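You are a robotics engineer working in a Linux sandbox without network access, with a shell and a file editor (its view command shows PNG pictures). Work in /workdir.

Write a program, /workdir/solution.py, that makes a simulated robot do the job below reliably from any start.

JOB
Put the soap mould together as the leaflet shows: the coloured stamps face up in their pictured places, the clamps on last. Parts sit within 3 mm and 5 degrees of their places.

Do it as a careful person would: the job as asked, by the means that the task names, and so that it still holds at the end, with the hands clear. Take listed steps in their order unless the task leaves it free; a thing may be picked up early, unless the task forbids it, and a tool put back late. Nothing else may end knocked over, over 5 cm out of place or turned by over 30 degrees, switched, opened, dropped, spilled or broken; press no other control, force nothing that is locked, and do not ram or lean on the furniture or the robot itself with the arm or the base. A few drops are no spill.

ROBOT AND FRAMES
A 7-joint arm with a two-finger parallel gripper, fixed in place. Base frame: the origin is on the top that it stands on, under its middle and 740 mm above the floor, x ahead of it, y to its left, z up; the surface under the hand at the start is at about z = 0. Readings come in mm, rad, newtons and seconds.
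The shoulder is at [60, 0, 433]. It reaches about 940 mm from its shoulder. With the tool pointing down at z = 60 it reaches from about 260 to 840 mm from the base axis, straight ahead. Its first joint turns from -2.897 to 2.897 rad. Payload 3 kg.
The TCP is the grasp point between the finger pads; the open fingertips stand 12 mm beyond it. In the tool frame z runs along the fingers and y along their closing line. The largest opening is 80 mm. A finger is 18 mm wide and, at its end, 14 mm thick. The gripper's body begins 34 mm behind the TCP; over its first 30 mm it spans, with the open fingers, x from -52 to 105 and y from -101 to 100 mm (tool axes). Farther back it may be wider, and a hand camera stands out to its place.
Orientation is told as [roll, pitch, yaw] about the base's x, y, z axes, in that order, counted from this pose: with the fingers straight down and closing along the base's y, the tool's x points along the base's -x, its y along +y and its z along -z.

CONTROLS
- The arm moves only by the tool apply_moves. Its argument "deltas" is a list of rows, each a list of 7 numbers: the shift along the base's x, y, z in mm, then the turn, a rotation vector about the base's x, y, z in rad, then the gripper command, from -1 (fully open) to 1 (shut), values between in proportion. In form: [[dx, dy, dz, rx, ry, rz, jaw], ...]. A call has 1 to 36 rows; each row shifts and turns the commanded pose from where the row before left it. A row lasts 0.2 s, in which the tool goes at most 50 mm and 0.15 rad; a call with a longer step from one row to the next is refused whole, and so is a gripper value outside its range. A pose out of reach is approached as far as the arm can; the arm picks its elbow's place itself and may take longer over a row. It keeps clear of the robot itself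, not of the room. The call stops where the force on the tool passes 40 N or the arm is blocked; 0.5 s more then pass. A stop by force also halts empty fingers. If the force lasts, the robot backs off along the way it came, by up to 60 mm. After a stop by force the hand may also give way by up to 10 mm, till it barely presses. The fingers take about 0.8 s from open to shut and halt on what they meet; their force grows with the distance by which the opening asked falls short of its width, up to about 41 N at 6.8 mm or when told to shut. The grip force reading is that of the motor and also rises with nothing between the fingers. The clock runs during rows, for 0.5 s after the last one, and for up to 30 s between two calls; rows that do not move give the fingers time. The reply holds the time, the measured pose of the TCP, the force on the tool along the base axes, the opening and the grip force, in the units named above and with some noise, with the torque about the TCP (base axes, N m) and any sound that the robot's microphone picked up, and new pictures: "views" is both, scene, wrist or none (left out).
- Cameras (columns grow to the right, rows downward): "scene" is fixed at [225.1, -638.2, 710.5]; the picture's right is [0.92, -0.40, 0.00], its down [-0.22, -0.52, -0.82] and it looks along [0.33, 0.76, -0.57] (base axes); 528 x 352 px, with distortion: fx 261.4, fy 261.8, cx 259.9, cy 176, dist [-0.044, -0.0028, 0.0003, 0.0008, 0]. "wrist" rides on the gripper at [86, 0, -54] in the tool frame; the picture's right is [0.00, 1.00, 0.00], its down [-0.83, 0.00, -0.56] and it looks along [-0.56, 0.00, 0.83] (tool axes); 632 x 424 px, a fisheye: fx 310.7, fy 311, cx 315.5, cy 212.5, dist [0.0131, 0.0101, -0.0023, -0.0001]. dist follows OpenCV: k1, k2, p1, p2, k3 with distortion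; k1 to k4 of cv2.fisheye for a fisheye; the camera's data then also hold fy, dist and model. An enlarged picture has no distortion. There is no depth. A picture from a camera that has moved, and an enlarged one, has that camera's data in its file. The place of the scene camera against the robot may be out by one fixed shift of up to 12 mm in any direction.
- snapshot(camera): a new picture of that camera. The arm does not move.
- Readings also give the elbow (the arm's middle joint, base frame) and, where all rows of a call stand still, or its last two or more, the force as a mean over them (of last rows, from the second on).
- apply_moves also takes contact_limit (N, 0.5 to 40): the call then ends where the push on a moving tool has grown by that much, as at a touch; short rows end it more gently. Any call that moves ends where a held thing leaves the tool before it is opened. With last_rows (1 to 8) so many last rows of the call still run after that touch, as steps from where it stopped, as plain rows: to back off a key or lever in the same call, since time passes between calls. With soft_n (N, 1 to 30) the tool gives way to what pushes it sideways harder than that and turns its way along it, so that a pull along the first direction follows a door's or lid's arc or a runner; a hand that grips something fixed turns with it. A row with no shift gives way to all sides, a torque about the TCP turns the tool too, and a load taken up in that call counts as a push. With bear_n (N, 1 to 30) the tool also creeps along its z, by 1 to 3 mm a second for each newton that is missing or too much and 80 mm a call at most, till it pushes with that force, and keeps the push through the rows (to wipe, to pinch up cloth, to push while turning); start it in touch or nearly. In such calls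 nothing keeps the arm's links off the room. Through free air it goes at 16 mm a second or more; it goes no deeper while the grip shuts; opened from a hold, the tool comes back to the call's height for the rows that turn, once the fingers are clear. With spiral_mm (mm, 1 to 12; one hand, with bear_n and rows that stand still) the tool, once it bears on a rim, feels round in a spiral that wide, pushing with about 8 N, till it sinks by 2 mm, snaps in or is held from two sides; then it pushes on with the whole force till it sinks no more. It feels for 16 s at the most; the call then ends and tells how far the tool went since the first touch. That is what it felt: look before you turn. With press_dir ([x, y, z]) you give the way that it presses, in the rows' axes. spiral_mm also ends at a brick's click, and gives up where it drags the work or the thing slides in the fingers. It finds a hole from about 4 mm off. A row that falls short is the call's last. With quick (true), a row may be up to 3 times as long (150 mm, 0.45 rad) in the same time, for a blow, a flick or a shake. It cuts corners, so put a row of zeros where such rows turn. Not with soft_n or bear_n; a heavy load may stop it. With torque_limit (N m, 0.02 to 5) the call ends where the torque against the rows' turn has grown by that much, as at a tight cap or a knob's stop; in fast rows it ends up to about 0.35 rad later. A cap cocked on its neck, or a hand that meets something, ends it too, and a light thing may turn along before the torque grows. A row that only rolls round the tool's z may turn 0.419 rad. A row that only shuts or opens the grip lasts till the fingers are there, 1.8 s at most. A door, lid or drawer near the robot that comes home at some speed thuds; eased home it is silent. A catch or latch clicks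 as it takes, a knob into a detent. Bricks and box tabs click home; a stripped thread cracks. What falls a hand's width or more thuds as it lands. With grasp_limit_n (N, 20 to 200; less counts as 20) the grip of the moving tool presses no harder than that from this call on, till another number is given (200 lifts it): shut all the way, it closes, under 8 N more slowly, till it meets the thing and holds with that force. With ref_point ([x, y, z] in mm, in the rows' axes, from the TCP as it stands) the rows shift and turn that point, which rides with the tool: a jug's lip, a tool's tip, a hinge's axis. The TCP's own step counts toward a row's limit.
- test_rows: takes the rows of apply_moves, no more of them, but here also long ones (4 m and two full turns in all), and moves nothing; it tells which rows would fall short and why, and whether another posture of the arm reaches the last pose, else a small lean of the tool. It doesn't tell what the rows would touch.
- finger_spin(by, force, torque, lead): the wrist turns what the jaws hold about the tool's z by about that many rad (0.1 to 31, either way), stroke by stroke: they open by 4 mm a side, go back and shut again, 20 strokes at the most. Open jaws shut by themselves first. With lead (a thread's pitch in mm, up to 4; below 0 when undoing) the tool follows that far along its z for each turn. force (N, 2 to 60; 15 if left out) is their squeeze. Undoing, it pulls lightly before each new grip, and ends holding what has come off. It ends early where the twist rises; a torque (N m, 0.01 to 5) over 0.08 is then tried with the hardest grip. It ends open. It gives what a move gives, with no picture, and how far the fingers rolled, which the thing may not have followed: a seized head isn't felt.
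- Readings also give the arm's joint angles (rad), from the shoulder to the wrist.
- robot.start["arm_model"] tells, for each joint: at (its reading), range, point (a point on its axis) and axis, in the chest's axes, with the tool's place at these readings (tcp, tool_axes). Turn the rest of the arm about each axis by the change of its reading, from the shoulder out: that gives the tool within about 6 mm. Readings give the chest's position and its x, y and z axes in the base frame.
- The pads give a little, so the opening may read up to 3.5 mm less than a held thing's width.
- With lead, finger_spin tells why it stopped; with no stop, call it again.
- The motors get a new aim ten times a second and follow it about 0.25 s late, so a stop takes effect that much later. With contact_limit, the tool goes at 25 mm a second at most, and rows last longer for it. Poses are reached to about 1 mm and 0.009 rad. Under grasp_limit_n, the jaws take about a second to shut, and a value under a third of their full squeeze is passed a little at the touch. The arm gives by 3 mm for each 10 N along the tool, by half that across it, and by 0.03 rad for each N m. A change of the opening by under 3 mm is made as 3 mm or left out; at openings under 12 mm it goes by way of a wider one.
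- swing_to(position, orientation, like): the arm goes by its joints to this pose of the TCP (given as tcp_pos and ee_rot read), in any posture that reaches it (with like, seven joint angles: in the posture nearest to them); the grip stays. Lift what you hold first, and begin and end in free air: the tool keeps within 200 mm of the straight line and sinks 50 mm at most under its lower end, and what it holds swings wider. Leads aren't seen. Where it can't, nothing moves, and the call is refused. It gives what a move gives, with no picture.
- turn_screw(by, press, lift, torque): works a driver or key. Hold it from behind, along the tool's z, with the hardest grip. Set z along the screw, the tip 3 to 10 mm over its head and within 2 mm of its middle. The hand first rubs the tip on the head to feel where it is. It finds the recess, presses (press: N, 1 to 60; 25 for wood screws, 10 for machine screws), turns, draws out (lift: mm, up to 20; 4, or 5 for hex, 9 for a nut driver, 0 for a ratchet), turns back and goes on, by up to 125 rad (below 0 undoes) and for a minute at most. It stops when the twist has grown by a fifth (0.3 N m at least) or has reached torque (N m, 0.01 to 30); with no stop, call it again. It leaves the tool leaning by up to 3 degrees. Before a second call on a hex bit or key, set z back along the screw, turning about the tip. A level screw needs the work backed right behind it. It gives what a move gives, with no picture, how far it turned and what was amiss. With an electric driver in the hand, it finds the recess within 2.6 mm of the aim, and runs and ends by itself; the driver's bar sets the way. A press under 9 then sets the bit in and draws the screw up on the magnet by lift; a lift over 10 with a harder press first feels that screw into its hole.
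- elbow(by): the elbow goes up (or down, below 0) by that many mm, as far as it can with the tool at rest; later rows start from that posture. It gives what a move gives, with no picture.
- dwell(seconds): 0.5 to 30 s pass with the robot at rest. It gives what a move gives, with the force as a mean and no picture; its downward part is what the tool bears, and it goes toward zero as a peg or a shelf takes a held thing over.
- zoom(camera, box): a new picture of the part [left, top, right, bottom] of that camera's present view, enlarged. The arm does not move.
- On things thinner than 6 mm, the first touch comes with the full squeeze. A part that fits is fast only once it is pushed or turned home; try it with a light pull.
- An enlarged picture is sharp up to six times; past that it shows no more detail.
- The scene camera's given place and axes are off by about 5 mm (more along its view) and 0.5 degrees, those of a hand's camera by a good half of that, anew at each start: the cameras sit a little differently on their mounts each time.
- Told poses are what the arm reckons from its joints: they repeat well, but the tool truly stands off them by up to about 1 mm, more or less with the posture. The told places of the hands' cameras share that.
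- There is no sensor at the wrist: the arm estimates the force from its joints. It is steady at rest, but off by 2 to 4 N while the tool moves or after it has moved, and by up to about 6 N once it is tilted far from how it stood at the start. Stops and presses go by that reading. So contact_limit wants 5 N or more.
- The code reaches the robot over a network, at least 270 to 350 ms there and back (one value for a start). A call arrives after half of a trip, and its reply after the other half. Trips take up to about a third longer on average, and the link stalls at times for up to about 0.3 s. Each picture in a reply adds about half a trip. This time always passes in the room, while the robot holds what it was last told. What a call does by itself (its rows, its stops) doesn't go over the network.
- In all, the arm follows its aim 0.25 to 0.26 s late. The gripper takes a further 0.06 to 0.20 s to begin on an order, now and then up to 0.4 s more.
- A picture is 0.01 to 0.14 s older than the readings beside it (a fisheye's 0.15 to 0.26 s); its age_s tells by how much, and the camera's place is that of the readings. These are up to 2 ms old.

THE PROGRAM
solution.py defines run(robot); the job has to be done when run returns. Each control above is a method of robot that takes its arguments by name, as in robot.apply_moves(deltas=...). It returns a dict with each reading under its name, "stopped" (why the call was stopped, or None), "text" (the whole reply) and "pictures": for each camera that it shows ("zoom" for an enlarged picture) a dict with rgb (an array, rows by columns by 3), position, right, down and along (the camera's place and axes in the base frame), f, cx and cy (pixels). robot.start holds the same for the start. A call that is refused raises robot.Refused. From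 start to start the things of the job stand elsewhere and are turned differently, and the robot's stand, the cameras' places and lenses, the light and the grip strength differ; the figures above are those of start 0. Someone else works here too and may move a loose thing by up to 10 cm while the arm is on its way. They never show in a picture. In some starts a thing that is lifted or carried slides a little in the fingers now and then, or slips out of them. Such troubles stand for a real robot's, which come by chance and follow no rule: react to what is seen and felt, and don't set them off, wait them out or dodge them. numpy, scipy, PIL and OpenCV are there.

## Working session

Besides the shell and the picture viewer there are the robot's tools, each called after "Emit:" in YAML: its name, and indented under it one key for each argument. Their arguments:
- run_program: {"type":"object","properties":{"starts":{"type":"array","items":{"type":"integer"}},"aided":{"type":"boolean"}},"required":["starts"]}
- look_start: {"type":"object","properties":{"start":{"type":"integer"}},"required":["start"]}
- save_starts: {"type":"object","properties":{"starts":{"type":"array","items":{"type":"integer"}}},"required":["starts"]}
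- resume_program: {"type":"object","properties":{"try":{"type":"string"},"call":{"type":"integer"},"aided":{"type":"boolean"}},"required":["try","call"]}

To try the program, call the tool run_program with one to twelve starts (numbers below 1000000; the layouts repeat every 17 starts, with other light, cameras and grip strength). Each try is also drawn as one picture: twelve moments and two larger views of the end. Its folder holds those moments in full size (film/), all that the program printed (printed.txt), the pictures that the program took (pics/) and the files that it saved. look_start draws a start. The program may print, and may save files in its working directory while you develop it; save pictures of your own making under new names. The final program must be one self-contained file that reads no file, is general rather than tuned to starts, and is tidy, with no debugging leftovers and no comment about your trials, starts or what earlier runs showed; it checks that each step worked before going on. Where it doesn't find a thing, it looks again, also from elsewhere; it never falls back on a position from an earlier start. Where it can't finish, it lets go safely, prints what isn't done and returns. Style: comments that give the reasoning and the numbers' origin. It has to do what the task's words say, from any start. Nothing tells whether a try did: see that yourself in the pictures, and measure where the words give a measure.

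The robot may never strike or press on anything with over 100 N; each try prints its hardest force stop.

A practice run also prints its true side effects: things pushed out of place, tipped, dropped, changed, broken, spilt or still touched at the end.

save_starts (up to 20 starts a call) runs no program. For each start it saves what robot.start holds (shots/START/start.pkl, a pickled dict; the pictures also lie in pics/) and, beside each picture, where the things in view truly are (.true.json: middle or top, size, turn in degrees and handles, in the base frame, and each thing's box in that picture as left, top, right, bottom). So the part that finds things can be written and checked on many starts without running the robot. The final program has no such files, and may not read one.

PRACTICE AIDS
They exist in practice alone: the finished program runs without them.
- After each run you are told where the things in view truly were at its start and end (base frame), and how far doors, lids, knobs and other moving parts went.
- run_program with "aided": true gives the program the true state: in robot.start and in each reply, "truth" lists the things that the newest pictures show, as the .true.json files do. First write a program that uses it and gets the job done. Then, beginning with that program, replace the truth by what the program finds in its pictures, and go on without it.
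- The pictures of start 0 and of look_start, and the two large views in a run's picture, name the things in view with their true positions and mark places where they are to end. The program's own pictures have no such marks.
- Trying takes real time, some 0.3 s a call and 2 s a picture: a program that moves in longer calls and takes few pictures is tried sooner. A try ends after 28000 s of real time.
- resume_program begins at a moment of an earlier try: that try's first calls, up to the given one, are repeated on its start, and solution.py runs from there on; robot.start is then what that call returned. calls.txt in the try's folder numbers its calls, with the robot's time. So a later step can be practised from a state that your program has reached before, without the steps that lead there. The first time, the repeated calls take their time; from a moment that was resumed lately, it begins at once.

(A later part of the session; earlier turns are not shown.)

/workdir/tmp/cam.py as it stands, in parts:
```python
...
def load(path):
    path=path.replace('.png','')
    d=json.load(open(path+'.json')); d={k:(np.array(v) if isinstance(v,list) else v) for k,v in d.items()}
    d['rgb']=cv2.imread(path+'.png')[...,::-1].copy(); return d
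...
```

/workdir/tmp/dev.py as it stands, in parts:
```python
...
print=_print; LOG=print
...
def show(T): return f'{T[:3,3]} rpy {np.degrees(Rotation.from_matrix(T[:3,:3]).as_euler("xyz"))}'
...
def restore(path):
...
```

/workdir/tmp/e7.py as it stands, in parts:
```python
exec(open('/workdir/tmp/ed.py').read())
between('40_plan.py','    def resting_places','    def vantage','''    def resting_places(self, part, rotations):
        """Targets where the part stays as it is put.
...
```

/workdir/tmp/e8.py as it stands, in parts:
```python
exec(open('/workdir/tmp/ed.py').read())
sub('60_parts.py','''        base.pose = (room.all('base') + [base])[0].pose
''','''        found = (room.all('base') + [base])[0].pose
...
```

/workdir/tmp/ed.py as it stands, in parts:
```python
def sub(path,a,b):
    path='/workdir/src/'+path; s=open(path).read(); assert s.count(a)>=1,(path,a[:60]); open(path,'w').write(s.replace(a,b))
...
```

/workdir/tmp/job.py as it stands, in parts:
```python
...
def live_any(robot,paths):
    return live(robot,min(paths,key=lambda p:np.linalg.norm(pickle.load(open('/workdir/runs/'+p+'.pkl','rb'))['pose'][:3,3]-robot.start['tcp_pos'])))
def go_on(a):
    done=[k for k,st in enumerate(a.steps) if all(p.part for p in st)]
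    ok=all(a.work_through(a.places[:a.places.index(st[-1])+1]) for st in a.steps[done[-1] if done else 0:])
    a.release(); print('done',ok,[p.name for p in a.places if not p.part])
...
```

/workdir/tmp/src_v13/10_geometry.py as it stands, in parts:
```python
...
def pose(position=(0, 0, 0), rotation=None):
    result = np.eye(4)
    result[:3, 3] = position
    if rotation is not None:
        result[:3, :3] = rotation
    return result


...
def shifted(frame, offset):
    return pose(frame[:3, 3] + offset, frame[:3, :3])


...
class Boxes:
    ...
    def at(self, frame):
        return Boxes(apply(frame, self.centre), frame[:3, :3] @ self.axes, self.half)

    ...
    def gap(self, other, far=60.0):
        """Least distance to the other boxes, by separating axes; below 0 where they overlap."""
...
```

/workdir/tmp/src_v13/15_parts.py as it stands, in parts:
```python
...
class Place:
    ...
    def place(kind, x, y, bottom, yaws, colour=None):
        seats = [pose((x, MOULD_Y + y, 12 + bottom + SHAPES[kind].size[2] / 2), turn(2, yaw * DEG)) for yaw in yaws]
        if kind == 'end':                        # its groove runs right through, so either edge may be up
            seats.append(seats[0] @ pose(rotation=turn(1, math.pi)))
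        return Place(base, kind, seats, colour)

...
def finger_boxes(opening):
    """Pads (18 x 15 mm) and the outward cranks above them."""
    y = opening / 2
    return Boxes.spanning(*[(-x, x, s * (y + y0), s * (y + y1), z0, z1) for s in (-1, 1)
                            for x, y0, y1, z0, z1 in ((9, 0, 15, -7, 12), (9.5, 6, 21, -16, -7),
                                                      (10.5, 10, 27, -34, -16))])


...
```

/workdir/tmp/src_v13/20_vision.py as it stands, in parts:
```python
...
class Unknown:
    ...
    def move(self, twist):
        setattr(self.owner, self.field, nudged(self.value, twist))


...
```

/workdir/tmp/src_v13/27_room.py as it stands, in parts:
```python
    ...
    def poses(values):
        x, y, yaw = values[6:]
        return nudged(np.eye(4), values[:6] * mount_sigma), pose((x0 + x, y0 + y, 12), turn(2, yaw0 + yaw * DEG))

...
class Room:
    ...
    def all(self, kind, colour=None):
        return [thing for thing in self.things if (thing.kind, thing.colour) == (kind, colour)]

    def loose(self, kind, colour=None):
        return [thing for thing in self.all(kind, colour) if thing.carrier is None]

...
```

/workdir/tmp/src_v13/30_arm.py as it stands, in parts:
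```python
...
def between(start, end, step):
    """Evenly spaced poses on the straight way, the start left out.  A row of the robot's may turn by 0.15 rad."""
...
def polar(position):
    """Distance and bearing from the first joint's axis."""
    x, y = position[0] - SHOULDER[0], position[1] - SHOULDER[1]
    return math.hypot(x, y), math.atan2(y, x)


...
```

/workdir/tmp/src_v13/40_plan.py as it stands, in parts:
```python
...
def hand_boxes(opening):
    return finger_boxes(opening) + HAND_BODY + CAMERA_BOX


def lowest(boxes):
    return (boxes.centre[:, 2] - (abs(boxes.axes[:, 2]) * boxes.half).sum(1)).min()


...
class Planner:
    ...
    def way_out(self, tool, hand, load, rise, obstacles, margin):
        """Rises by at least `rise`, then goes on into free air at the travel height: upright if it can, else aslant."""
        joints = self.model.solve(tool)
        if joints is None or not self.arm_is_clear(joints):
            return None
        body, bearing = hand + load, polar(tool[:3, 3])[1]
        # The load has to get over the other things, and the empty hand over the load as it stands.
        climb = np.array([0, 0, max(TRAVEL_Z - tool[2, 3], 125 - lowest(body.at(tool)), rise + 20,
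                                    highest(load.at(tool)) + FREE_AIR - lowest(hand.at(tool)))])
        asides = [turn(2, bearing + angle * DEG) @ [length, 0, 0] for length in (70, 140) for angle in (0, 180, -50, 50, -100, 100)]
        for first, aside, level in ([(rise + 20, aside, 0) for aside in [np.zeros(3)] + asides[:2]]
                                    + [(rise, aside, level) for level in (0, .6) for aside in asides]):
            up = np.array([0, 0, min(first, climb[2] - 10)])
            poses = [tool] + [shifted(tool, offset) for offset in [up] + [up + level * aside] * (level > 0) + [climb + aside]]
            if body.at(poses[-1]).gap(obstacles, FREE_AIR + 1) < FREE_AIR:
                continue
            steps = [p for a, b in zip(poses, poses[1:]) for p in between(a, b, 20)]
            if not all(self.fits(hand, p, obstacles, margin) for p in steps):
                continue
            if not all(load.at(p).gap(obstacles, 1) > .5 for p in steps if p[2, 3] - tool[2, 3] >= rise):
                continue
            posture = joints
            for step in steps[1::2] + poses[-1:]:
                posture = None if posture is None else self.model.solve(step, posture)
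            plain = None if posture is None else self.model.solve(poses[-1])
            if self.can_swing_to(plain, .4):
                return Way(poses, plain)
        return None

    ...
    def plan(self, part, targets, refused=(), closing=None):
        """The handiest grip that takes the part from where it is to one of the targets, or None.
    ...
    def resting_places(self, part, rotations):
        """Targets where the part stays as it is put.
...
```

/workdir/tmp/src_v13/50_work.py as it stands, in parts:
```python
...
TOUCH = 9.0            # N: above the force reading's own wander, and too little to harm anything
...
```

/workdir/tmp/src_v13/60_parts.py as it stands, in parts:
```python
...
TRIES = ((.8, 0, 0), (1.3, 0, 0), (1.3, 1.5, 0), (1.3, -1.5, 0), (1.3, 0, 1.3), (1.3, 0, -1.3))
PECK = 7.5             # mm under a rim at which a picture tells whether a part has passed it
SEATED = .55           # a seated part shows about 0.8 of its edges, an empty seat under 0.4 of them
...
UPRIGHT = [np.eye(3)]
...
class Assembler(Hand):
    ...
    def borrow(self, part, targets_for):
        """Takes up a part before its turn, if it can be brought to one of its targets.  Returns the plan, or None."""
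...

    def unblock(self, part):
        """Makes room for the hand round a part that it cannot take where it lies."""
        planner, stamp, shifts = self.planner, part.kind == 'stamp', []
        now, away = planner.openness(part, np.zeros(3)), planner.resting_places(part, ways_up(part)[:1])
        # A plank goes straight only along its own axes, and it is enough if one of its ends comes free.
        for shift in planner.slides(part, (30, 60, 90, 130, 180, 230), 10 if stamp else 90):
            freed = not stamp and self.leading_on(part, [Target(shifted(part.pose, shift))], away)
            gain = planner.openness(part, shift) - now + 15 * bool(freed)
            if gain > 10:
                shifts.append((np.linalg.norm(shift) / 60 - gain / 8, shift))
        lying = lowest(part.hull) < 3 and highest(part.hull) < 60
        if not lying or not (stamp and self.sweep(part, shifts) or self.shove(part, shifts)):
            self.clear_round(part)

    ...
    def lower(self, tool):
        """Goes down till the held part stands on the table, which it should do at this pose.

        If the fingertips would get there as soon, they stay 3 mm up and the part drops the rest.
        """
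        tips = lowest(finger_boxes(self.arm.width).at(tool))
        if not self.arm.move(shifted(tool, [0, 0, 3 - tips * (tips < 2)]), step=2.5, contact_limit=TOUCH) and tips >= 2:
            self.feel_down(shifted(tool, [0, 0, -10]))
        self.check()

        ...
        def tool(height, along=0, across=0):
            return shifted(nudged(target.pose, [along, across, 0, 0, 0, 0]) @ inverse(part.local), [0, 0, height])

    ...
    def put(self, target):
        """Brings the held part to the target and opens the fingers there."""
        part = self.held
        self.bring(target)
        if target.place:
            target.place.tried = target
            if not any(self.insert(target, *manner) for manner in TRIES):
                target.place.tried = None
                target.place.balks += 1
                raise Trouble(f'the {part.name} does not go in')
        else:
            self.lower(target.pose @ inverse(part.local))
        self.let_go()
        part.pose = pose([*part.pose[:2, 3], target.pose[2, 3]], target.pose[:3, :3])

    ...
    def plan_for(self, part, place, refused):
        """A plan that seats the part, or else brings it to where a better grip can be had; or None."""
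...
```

```bash
cd /workdir && cat tmp/ed.py && python3 - <<'E'
exec(open('/workdir/tmp/ed.py').read())
sub('60_parts.py','''        If the fingertips would get there as soon, they stay 3 mm up and the part drops the rest.
        """
        tips = lowest(finger_boxes(self.arm.width).at(tool))
        if not self.arm.move(shifted(tool, [0, 0, 3 - tips * (tips < 2)]), step=2.5, contact_limit=TOUCH) and tips >= 2:
''','''        If the fingertips would get there about as soon, they stay 4 mm up and the part drops the rest.
        """
        tips = lowest(finger_boxes(self.arm.width).at(tool))
        if not self.arm.move(shifted(tool, [0, 0, 4 - tips if tips < 4 else 3]), step=2.5, contact_limit=TOUCH) and tips >= 4:
''')
sub('60_parts.py','''PECK = 7.5 ''','''SLOT_TRIES = TRIES[:2] + tuple((1.3, 0, across) for across in (1.3, -1.3, 2.8, -2.8))      # a rest's slots are open at both ends
PECK = 7.5 ''')
sub('60_parts.py','''for manner in TRIES):''','''for manner in (TRIES if target.place.holder is self.base else SLOT_TRIES)):''')
sub('60_parts.py','''    def unblock(self, part):
        """Makes room for the hand round a part that it cannot take where it lies."""
''','''    def free_slot(self):
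        """Moves a short divider to a slot further out, since a plank can be stood on end only near by.  Returns whether it did."""
        def further_out(part):
            return [spot for spot in self.planner.resting_places(part, UPRIGHT)
                    if polar(spot.pose[:3, 3])[0] > polar(part.pose[:3, 3])[0] + 100]

        plans = (self.borrow(part, further_out) for part in self.room.loose('short divider') if abs(part.pose[2, 2]) > .98)
        target = next((plan.target for plan in plans if plan), None)
        if target:
            self.put(target)
        return bool(target)

    def unblock(self, part):
        """Makes room for the hand round a part that it cannot take where it lies."""
        if part.kind == 'long divider' and abs(part.pose[2, 1]) > .9 and self.free_slot():
            return
''')
E
cat tmp/live.py > tmp/job.py; cat >> tmp/job.py <<'E'
def run(robot):
    a=live_any(robot,['062_start1050/d98']); go_on(a)
E
./build.sh tmp/job.py; cat build.sh; sed -n 520,530p runs/062_start1050/calls.txt
```

```text
def sub(path,a,b):
    path='/workdir/src/'+path; s=open(path).read(); assert s.count(a)>=1,(path,a[:60]); open(path,'w').write(s.replace(a,b))
def between(path,a,b,new):
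    "replaces from the start of a up to (not including) b; b=None means to the end"
    path='/workdir/src/'+path; s=open(path).read(); i=s.index(a); j=len(s) if b is None else s.index(b,i+1); open(path,'w').write(s[:i]+new+s[j:])
#!/bin/sh
# concatenates the sources; an optional argument replaces the job module (for experiments)
cd /workdir
if [ -n "$1" ]; then cat $(ls src/*.py | grep -v 90_) "$1" > solution.py; else cat src/*.py > solution.py; fi
520 1220.2 s apply_moves
521 1221.8 s apply_moves
522 1224.0 s apply_moves
523 1225.9 s apply_moves
524 1230.0 s swing_to
525 1230.4 s snapshot
526 1233.8 s swing_to
527 1234.2 s snapshot
528 1245.7 s swing_to
529 1246.1 s snapshot
530 1249.3 s swing_to
```

Emit:
resume_program:
  try: "062_start1050"
  call: 527
  aided: true

```text
start 1050: the program ran to its end; ended at 1949 s after 298 calls; force stops 0; side effects: none; picture: runs/064_start1050/film.png
truly, at the start (base frame, mm): pink soap stamp middle [261.0, -51.0, 6.0], turned 9.0 degrees; orange soap stamp middle [358.0, -139.0, 6.0], turned -129.0 degrees; yellow soap stamp middle [495.0, -343.0, 6.0], turned 38.0 degrees; green soap stamp middle [97.0, -300.0, 6.0], turned 79.0 degrees; purple soap stamp middle [388.0, -334.0, 6.0], turned -55.0 degrees; blue soap stamp middle [113.0, -197.0, 6.0], turned 14.0 degrees; dark mould clamp middle [696.0, 100.0, 14.0], turned -65.0 degrees; dark mould clamp middle [750.0, -337.0, 14.0], turned -170.0 degrees; long divider middle [903.0, -147.0, 29.0], turned 165.0 degrees; mould side middle [890.0, -193.0, 33.0], turned 165.0 degrees; mould side middle [878.0, -240.0, 33.0], turned -15.0 degrees; short divider middle [252.0, -243.0, 29.0], turned 178.0 degrees; short divider middle [250.0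, -285.0, 29.0], turned 178.0 degrees; mould end middle [249.0, -327.0, 29.0], turned 178.0 degrees; mould end middle [208.0, -494.0, 23.0], turned -137.0 degrees; slotted rest middle [249.0, -306.0, 10.0], turned 178.0 degrees
truly, at the end (base frame, mm): pink soap stamp middle [606.0, -176.0, 26.0], turned 0.0 degrees; orange soap stamp middle [550.0, -176.0, 26.0], turned 0.0 degrees; yellow soap stamp middle [494.0, -176.0, 26.0], turned 180.0 degrees; green soap stamp middle [606.0, -100.0, 26.0], turned 180.0 degrees; purple soap stamp middle [550.0, -100.0, 26.0], turned 180.0 degrees; blue soap stamp middle [494.0, -100.0, 26.0], turned 0.0 degrees; dark mould clamp middle [659.0, -138.0, 62.0], turned 90.0 degrees; dark mould clamp middle [441.0, -138.0, 62.0], turned -90.0 degrees; long divider middle [549.0, -137.0, 47.0], turned 0.0 degrees; mould side middle [550.0, -218.0, 43.0], turned 0.0 degrees; mould side middle [550.0, -58.0, 43.0], turned 180.0 degrees; short divider middle [522.0, -138.0, 47.0], turned 90.0 degrees; short divider middle [578.0, -138.0, 47.0], turned 90.0 degrees; mould end middle [462.0, -137.0, 47.0], turned -90.0 degrees; mould end middle [638.0, -138.0, 47.0], turned 90.0 degrees; soap mould base middle [550.0, -135.0, 12.0], turned 180.0 degrees
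long divider: the long divider is not under the hand
done True []
```

```bash
cd /workdir && grep -v "sight\|locate" runs/064_start1050/log.txt | cut -c1-170 | head -70; cp -r src tmp/src_v14
```

```text
long divider t=1244
[d2][d3]  inspect 0.79 [510.5 120.1   2.2] up [-0.  1.  0.] [-0.6  0.4  1.  -0.   0.3 -0.2]
    true-est [-0.3 -0.2  0.4] tilt 90 est 89.9
[d4]  inspect 0.80 [ 251.4 -242.    29.9] up [ 0. -0.  1.] [   0.1    0.2   -0.    -0.     0.2 -179.9]
    true-est [-0.7  0.9 -0.8] tilt 0 est 0.2
  borrow short divider 5.7 [ 3.   0.  27.9] [ 901.7 -147.5   29.7]
[d5]  near 0.91 [ 0.  -0.5 -0.4  0.   0.  -0.2]
  width 3.5
[d6]  held 0.76 [-0.9 -0.1  0.2  0.5  0.  -0.6]
    true-est [ 0.9  1.1 -0.2] tilt 1 est 0.9
[d7]  held 0.86 [-0.3 -0.5 -0.1 -0.1  0.4  0.3]
    true-est [0.7 0.7 0.1] tilt 0 est 0.5
[m4]  try (0.8, 0, 0) above 22.1/inf beside 0.9 [ 0.1 -0.1 21.6  0.2  0.4  0.6] None [0.6, -1.3, -1.6]
[d8]  held 0.88 [ 0.1  0.1 -0.1 -0.3  0.2  0.1]
    true-est [ 1.6  0.4 -0.6] tilt 0 est 0.2
[m5]  try (0.8, 0, 0) above 6.7/10.2 beside 0.5 [-0.   0.4  6.6 -0.3  0.1 -0.2] None [0.9, 0.4, -2.9]
[d9]  held 0.88 [-0.6 -0.4  0.4 -0.1 -0.1  0. ]
    true-est [ 1.5  0.7 -0.8] tilt 0 est 0.3
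[m6]  try (0.8, 0, 0) above 0.5/4.5 beside 0.7 [-0.5  0.1  0.4 -0.4  0.1 -0.2] None [0.7, -0.2, -1.5]
[d10]  inspect 0.79 [510.6 120.3   2.3] up [-0.  1.  0.] [ 0.1  0.1  0.1 -0.  -0.1 -0.1]
    true-est [-0.4 -0.3  0.3] tilt 90 est 89.9
  plan 17.3 aside [-3.  13.7  0. ] lean 30 bite 3.2
[d11]  near 0.85 [ 0.1  0.2 -0.8  0.  -0.   0.2]
  width 44.8
[d12]  held 0.72 [-0.3 -0.7 -0.8  0.2 -0.  -0.2]
    true-est [-0.3 -0.3  0.1] tilt 90 est 89.8
[d13]  held 0.75 [-0.4  0.3 -0.  -0.4 -0.  -0. ]
    true-est [-0.6 -0.6  0.9] tilt 90 est 89.8
[m8]  try (0.8, 0, 0) above 21.4/inf beside 0.5 [-21.3  -0.    0.1  -0.4  -0.2  -0.1] None [0.6, 0.2, -2.9]
[d14]  held 0.76 [ 0.1  0.1 -0.2  0.  -0.  -0.3]
    true-est [ 0.2 -0.3  1.2] tilt 90 est 89.9
[m9]  try (0.8, 0, 0) above 7.2/10.2 beside 0.3 [-7.2  0.7  0.1  0.3  0.1 -0.3] None [0.2, 0.0, -2.8]
[d15]  held 0.75 [ 0.   0.1  0.3 -0.   0.  -0. ]
    true-est [-0.   0.1  0.8] tilt 90 est 89.8
[m10]  try (0.8, 0, 0) above 1.1/4.5 beside 0.5 [-1.   0.4 -0.2  0.4  0.2 -0.4] None [1.3, 0.9, -2.5]
[d16]  inspect 0.61 [ 251.8 -241.8   92.4] up [-1. -0.  0.] [-0.5 -1.1  0.   1.  -0.  -0.1]
    true-est [ 0.4  1.2 -0.2] tilt 90 est 90.0
  plan 8.3 aside [-3.   0.  17.9] lean 60 bite 20
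[d17]  near 0.18 [-0.1 -0.1  0.7  0.   0.4  0. ]
  near 0.26 [-1.4  0.1 -1.6 -2.4 -1.   0.4]
!! long divider: the long divider is not under the hand
[d18]  gone short rest [ 245.3 -302.8   10. ]
  gone short divider [ 250.2 -285.2   29.4]
  inspect 0.51 [ 252.8 -218.5   92.3] up [-1.   0.1  0. ] [  0.1 -23.3   0.3   8.7  -0.9   5.2]
    true-est [ 0.3  0.2 -1.3] tilt 90 est 89.5
  plan 11.8 aside [-94.9   0.    3. ] lean 30 bite 6
[d19]  near 0.73 [ 0.5 -0.6 -0.5  0.7 -0.2 -0.2]
  width 2.8
[d20]  held 0.82 [ 0.1 -0.7 -0.4  0.4  0.7  0. ]
    true-est [0.5 0.6 0.5] tilt 0 est 0.8
  width 3.8
[d21]  held 0.85 [ 1.2 -0.2  0.6 -0.3  0.3 -0.1]
    true-est [ 0.4  0.9 -0.2] tilt 0 est 0.2
[d22]  held 0.89 [ 0.4 -0.3  0.  -0.1  0.1  0. ]
    true-est [-0.   1.  -0.1] tilt 0 est 0.0
[m12]  try (0.8, 0, 0) above 52.5/inf beside 0.9 [ 0.8  0.5 52.4 -0.   0.1  0.1] None [0.9, -0.5, -2.0]
[d23]  held 0.88 [-0.4  0.3 -0.2  0.1  0.4  0. ]
    true-est [0.4 0.6 0.1] tilt 0 est 0.2
[m13]  try (0.8, 0, 0) above 38.6/42.2 beside 0.8 [ 0.2  0.5 38.1  0.   0.3 -0.2] None [-0.1, -0.9, -1.0]
[d24]  held 0.91 [ 0.  -0.3 -0.5 -0.8 -0.4 -0.1]
    true-est [0.4 1.3 0.2] tilt 1 est 0.8
[m14]  try (0.8, 0, 0) above 5.5/10.0 beside 0.5 [ 0.3  0.2  5.4 -0.8  0.1 -0.2] None [-0.8, -1.2, -1.2]
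short divider t=1516
[d27]  inspect 0.60 [ 243.5 -263.9   30.5] up [ 0.  -0.1  1. ] [  -0.1   -0.4    1.2   -0.3   -0.7 -179.8]
    true-est [ 0.7 -0.8 -1.6] tilt 5 est 4.5
  plan 1.9 seat [-19.    0.   16.4] lean 11 bite 20
[d28]  near 0.79 [ 0.4  0.5  0.1 -0.5 -0.2 -0. ]
  width 3.8
[d29]  held 0.86 [ 0.6  0.2 -1.6 -0.2  0.3 -0. ]
    true-est [-1.  -0.9  1. ] tilt 0 est 0.1
```

```bash
cd /workdir && sed -n 60,100p tmp/dev.py; cat > tmp/t64.py <<'E'
exec(open('/workdir/tmp/dev.py').read())
a,views=restore('runs/064_start1050/d17')[:2]
part=[t for t in a.room.things if t.kind=='long divider'][0]
print(show(part.pose)); print('hand',show(a.arm.pose),a.arm.width)
s=pickle.load(open('runs/064_start1050/d17.pkl','rb'))
P=s['way']['poses']
for p in P: print(show(p))
hand=hand_boxes(a.arm.width)
for x,y in zip(P,P[1:]):
    print([round(float(hand.at(q).gap(part.hull,30)),1) for q in between(x,y,15)])
E
python3 tmp/t64.py
```

```text
    print()
    return x[:N].reshape(-1,6)
def survey(n):
    out,tr,st=pickle.load(open(sorted(glob.glob(f'/workdir/runs/*_start{n}/survey.pkl'))[0],'rb'))
    cam=Camera(); vs=[]
    for o in out:
        v=View(o,cam); v.screen=(finger_boxes(80).grown(3)+HAND_BODY).at(v.told@inverse(CT)); vs.append(v)
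    return vs,tr,st
def survey2(n):
    out,tr,st=pickle.load(open(sorted(glob.glob(f'/workdir/runs/*_start{n}/survey2.pkl'))[-1],'rb'))
    cam=Camera(); vs=[]
    for o in out:
        v=View(o,cam); v.screen=(finger_boxes(80).grown(3)+HAND_BODY).at(v.told@inverse(CT)); vs.append(v)
    return vs,tr,st
def tri(obs):
    from scipy.optimize import least_squares
    r=least_squares(lambda p:np.concatenate([v.project(p)-np.array(q) for v,q in obs]),[200,0,50]); return r.x,abs(r.fun).max()
def truth_things(tr):
    out=[]
    for t in tr:
        nm=t['name']; T=pose(t['centre'],turn(2,t['yaw']*DEG)); col=None
        if 'stamp' in nm: k='stamp'; col=nm.split()[0]; T[2,3]=5.5; T=T@pose((0,0,0),turn(2,90*DEG))
        elif 'base' in nm: k='base'
        elif 'rest' in nm: k='long rest' if t['size'][1]>200 else 'short rest'
        elif 'leaflet' in nm:
            if 'leaflet' not in SHAPES: continue
            k='leaflet'; T=pose(t['centre'][:2]+[0],T[:3,:3])@pose((0,-96.5,0))@LEAFLET_LEAN
        elif nm in('long divider','short divider'): k=nm
        else: k=nm.split()[-1]
        if k not in SHAPES: continue
        if t.get('tilt',0)>45 and k!='stamp': T=T@pose((0,0,0),turn(0,90*DEG))
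        if not any(o.kind==k and np.linalg.norm(o.pose[:3,3]-T[:3,3])<8 for o in out): out.append(Thing(k,T,col))
    return out
def restore(path):
    import types
    s=pickle.load(open(path if path.endswith('.pkl') else path+'.pkl','rb')); a=Assembler.__new__(Assembler)
    a.camera=Camera(); a.camera.offset=s['offset']; a.camera.table=s['table']; a.room=Room(); a.room.outline=s['outline']; a.room.walls=Boxes(**s['walls'])
    a.arm=types.SimpleNamespace(pose=s['pose'],aim=s['pose'],width=s['width'],joints=s['joints'],model=Kinematics(s['start']))
    a.planner=Planner(a.arm.model,a.room,s['mount']); a.held=None; a.way=None; a.clues=[]; a.misses=0; a.tag=s['tag']
    T=a.room.things=[Thing(k,p,c) for k,c,p,_ in s['things']]
    if not a.room.all('base') and s['tag']!='survey':
[ 251.83 -241.82   92.39] rpy [-83.65  89.87  93.35]
hand [ 233.9 -241.   140.9] rpy [180.   -60.1   -3.01] 22.0
[ 233.96 -240.89   95.4 ] rpy [-179.74  -59.99   -3.23]
[ 233.96 -240.89  140.4 ] rpy [-179.74  -59.99   -3.23]
[ 274.94 -297.64  228.06] rpy [-179.74  -59.99   -3.23]
[9.0, 8.9, 8.9, 8.9]
[2.3, -4.5, -7.7, -0.9, 5.9, 14.1, 30.0, 30.0]
```

```bash
cd /workdir && (time python3 tmp/pl.py $(seq 17 33) > tmp/pl_before.txt) 2>&1 | grep real; python3 - <<'E'
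exec(open('/workdir/tmp/ed.py').read())
sub('40_plan.py','''            if not all(load.at(p).gap(obstacles, 1) > .5 for p in steps if p[2, 3] - tool[2, 3] >= rise):
                continue
''','''            if not all(load.at(p).gap(obstacles, 1) > .5 for p in steps if p[2, 3] - tool[2, 3] >= rise):
                continue
            # The empty hand goes this way too, and must not go sideways while its fingers are round a tall load.
            if not all(hand.at(p).gap(load.at(tool), 4) > 3 for p in steps if np.linalg.norm((p - tool)[:2, 3]) > 1):
                continue
''')
E
(time python3 tmp/pl.py $(seq 17 33) > tmp/pl_after.txt) 2>&1 | grep real; diff tmp/pl_before.txt tmp/pl_after.txt | cut -c1-220 | head -60; grep -n "def gap" -A22 src/10_geometry.py
```

```text
real	3m10.925s
real	3m13.129s
3,4c3,4
< 2 6s [104 -94 260], [-104   94  260], orange >3, yellow >3
< 3 37s [ 57 -57 320], [-103   95  260], orange >3, yellow >3, purple >3, end >1, end >>1
---
> 2 5s [104 -94 260], [-104   94  260], orange >3, yellow >3
> 3 39s [ 57 -57 320], [-103   95  260], orange >3, yellow >3, purple >3, end >1, end >>1
7,8c7,8
< 6 7s [110 -83 260], [-110   83  260], yellow >3, green >3, blue >3, end >1, clamp >2
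< 7 7s [ 92 -92 260], [-107   88  260], orange >3, yellow >3, blue >3
---
> 6 6s [110 -83 260], [-110   83  260], yellow >3, green >3, blue >3, end >1, clamp >2
> 7 6s [ 92 -92 260], [-107   88  260], orange >3, yellow >3, blue >3
10,11c10,11
< 9 11s [109 -85 260], [-109   85  260], orange >3, yellow NONE, blue >3, side >1
< 10 7s survey530,-60:25, [-176  -18  260], [103 182 260], orange >3, clamp >2
---
> 9 12s [109 -85 260], [-109   85  260], orange >3, yellow NONE, blue >3, side >1
> 10 8s survey530,-60:25, [-176  -18  260], [103 182 260], orange >3, clamp >2
13,15c13,15
< 12 26s [106 -90 260], [-106   90  260], blue >3
< 13 7s [114 -73 260], [-114   73  260], pink >3, side >1, side >1, long divider >1, clamp >2
< 14 6s [-132  -47  260], [ 52 137 260], orange >3, blue >4
---
> 12 25s [106 -90 260], [-106   90  260], blue >3
> 13 6s [114 -73 260], [-114   73  260], pink >3, side >1, side >1, long divider >1, clamp >2
> 14 7s [-132  -47  260], [ 52 137 260], orange >3, blue >4
108:    def gap(self, other, far=60.0):
109-        """Least distance to the other boxes, by separating axes; below 0 where they overlap."""
110-        offset = other.centre[None] - self.centre[:, None]
111-        ours = np.linalg.norm(self.half, axis=1)[:, None]
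112-        outside = abs(np.einsum('ijk,jkl->ijl', offset, other.axes)) - other.half
113-        i, j = np.nonzero(np.linalg.norm(np.maximum(outside, 0), axis=2) < ours + far)
114-        if not len(i):
115-            return far
116-        a, b = self.axes[i].transpose(0, 2, 1), other.axes[j].transpose(0, 2, 1)
117-        crossed = np.cross(a[:, :, None], b[:, None]).reshape(-1, 9, 3)
118-        length = np.linalg.norm(crossed, axis=2, keepdims=True)
119-        crossed = np.where(length > 1e-3, crossed / np.maximum(length, 1e-3), a[:, :1])
120-        trial = np.concatenate([a, b, crossed], 1)
121-        apart = (abs(trial @ offset[i, j][..., None]) - abs(trial @ self.axes[i]) @ self.half[i][..., None]
122-                 - abs(trial @ other.axes[j]) @ other.half[j][..., None])
123-        return min(far, apart.max(1).min())
124-
125-
126-class Shape:
127-    """A block with rectangular cuts, centred on its own frame.
128-
129-    It is divided into cells along all cutting planes; the edges and the
130-    solid boxes both follow from those cells.
```

```bash
cd /workdir && diff <(sed 's/ [0-9]*s / /' tmp/pl_before.txt) <(sed 's/ [0-9]*s / /' tmp/pl_after.txt) && echo same plans; cat > tmp/t65.py <<'E'
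exec(open('/workdir/tmp/dev.py').read())
a,views=restore('runs/064_start1050/d17')[:2]
part=[t for t in a.room.things if t.kind=='long divider'][0]
place=[p for p in a.places if p.kind=='long divider'][0]
plan=a.plan_for(part,place,[])
print(plan.cost,plan.grip.tool[:3,3],plan.grip.bite); P=plan.fetch.poses
for p in P: print(show(p))
hand=hand_boxes(plan.opening)
for x,y in zip(P,P[1:]):
    print([round(float(hand.at(q).gap(part.hull,30)),1) for q in between(x,y,15)])
E
python3 tmp/t65.py
```

```text
same plans
8.520968122887579 [-3.    0.   23.89] 14
[ 227.97 -240.58   95.4 ] rpy [-179.74  -59.99   -3.23]
[ 227.97 -240.58  115.18] rpy [-179.74  -59.99   -3.23]
[ 164.48 -270.07  228.06] rpy [-179.74  -59.99   -3.23]
[9.0, 9.0]
[5.4, 1.8, 6.6, 13.5, 20.4, 30.0, 30.0, 30.0, 30.0]
```

```bash
cd /workdir && python3 - <<'E'
exec(open('/workdir/tmp/ed.py').read())
sub('40_plan.py','''            if not all(hand.at(p).gap(load.at(tool), 4) > 3 for p in steps if np.linalg.norm((p - tool)[:2, 3]) > 1):
                continue
''','''            slant = [p for a, b in zip(poses[1:], poses[2:]) for p in between(a, b, 6) if aside.any()]
            if not all(hand.at(p).gap(load.at(tool), 4) > 3 for p in slant):
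                continue
''')
E
python3 tmp/t65.py; python3 tmp/pl.py $(seq 17 33) > tmp/pl_after.txt; diff <(sed 's/ [0-9]*s / /' tmp/pl_before.txt) <(sed 's/ [0-9]*s / /' tmp/pl_after.txt) && echo same plans; cat tmp/inj.py
```

```text
8.837844974765764 [-3.    0.   27.89] 10
[ 223.97 -240.37   95.4 ] rpy [-179.74  -59.99   -3.23]
[ 223.97 -240.37  115.18] rpy [-179.74  -59.99   -3.23]
[ 293.63 -247.32  228.06] rpy [-179.74  -59.99   -3.23]
[9.0, 9.0]
[8.7, 8.3, 5.3, 4.8, 4.4, 7.0, 14.0, 15.0, 25.1]
same plans
# practice only: drops held parts at random moments, the way real slips happen
class Dropper(Assembler):
    def __init__(self,robot):
        super().__init__(robot)
        self.dice=np.random.default_rng(int(robot.start['pictures']['wrist']['rgb'].sum())%100000); self.when=None; self.drops={}
    def pick(self,plan):
        super().pick(plan); k=plan.part.kind
        p={'stamp':.12,'side':.45,'end':.45,'long divider':.6,'short divider':.45,'clamp':.45}[k]
        self.when=self.dice.choice(['lift','lift','lift','lift','carry','carry','over']) if self.drops.get(k,0)<(2 if k=='stamp' else 1) and self.dice.random()<p else None
    def drop(self,tilt):
        arm=self.arm; self.when=None; k=self.held.kind; self.drops[k]=self.drops.get(k,0)+1; home=arm.aim
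        if tilt: arm.move(home@pose(rotation=turn(1,self.dice.uniform(-tilt,tilt)*DEG)@turn(0,self.dice.uniform(-tilt,tilt)*DEG/2)))
        LOG('  INJECT',self.held.name,self.held.pose[:3,3])
        arm.set_opening(self.grip.width+8); arm.set_opening(self.grip.width+8)
        arm.move(shifted(home,[0,0,0 if tilt else 30])); arm.set_opening(0); self.check()
    def withdraw(self):
        if self.held and self.way and self.when=='lift':
            w=self.way; self.check(self.arm.move(w.poses[1],step=9)); f=self.dice.random()
            self.check(self.arm.move(pose(w.poses[1][:3,3]*(1-f)+f*w.poses[2][:3,3],w.poses[1][:3,:3]))); self.drop(0)
        super().withdraw()
    def travel(self,target,joints):
        if self.held and self.when=='carry': self.withdraw(); self.drop(12 if self.held.kind!='stamp' else 35)
        super().travel(target,joints)
        if self.held and self.when=='over': self.drop(8 if self.held.kind!='stamp' else 30)
def run(robot):
    a=Dropper(robot)
    try: done=a.assemble()
    finally: a.release()
    print('OK' if done else 'Not done: '+', '.join(p.name for p in a.places if not p.part))
```

```bash
cd /workdir && cp -r src tmp/src_v15 && ./build.sh tmp/inj.py && python3 -c "import ast;ast.parse(open('solution.py').read())"
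```

```text
(no output)
```

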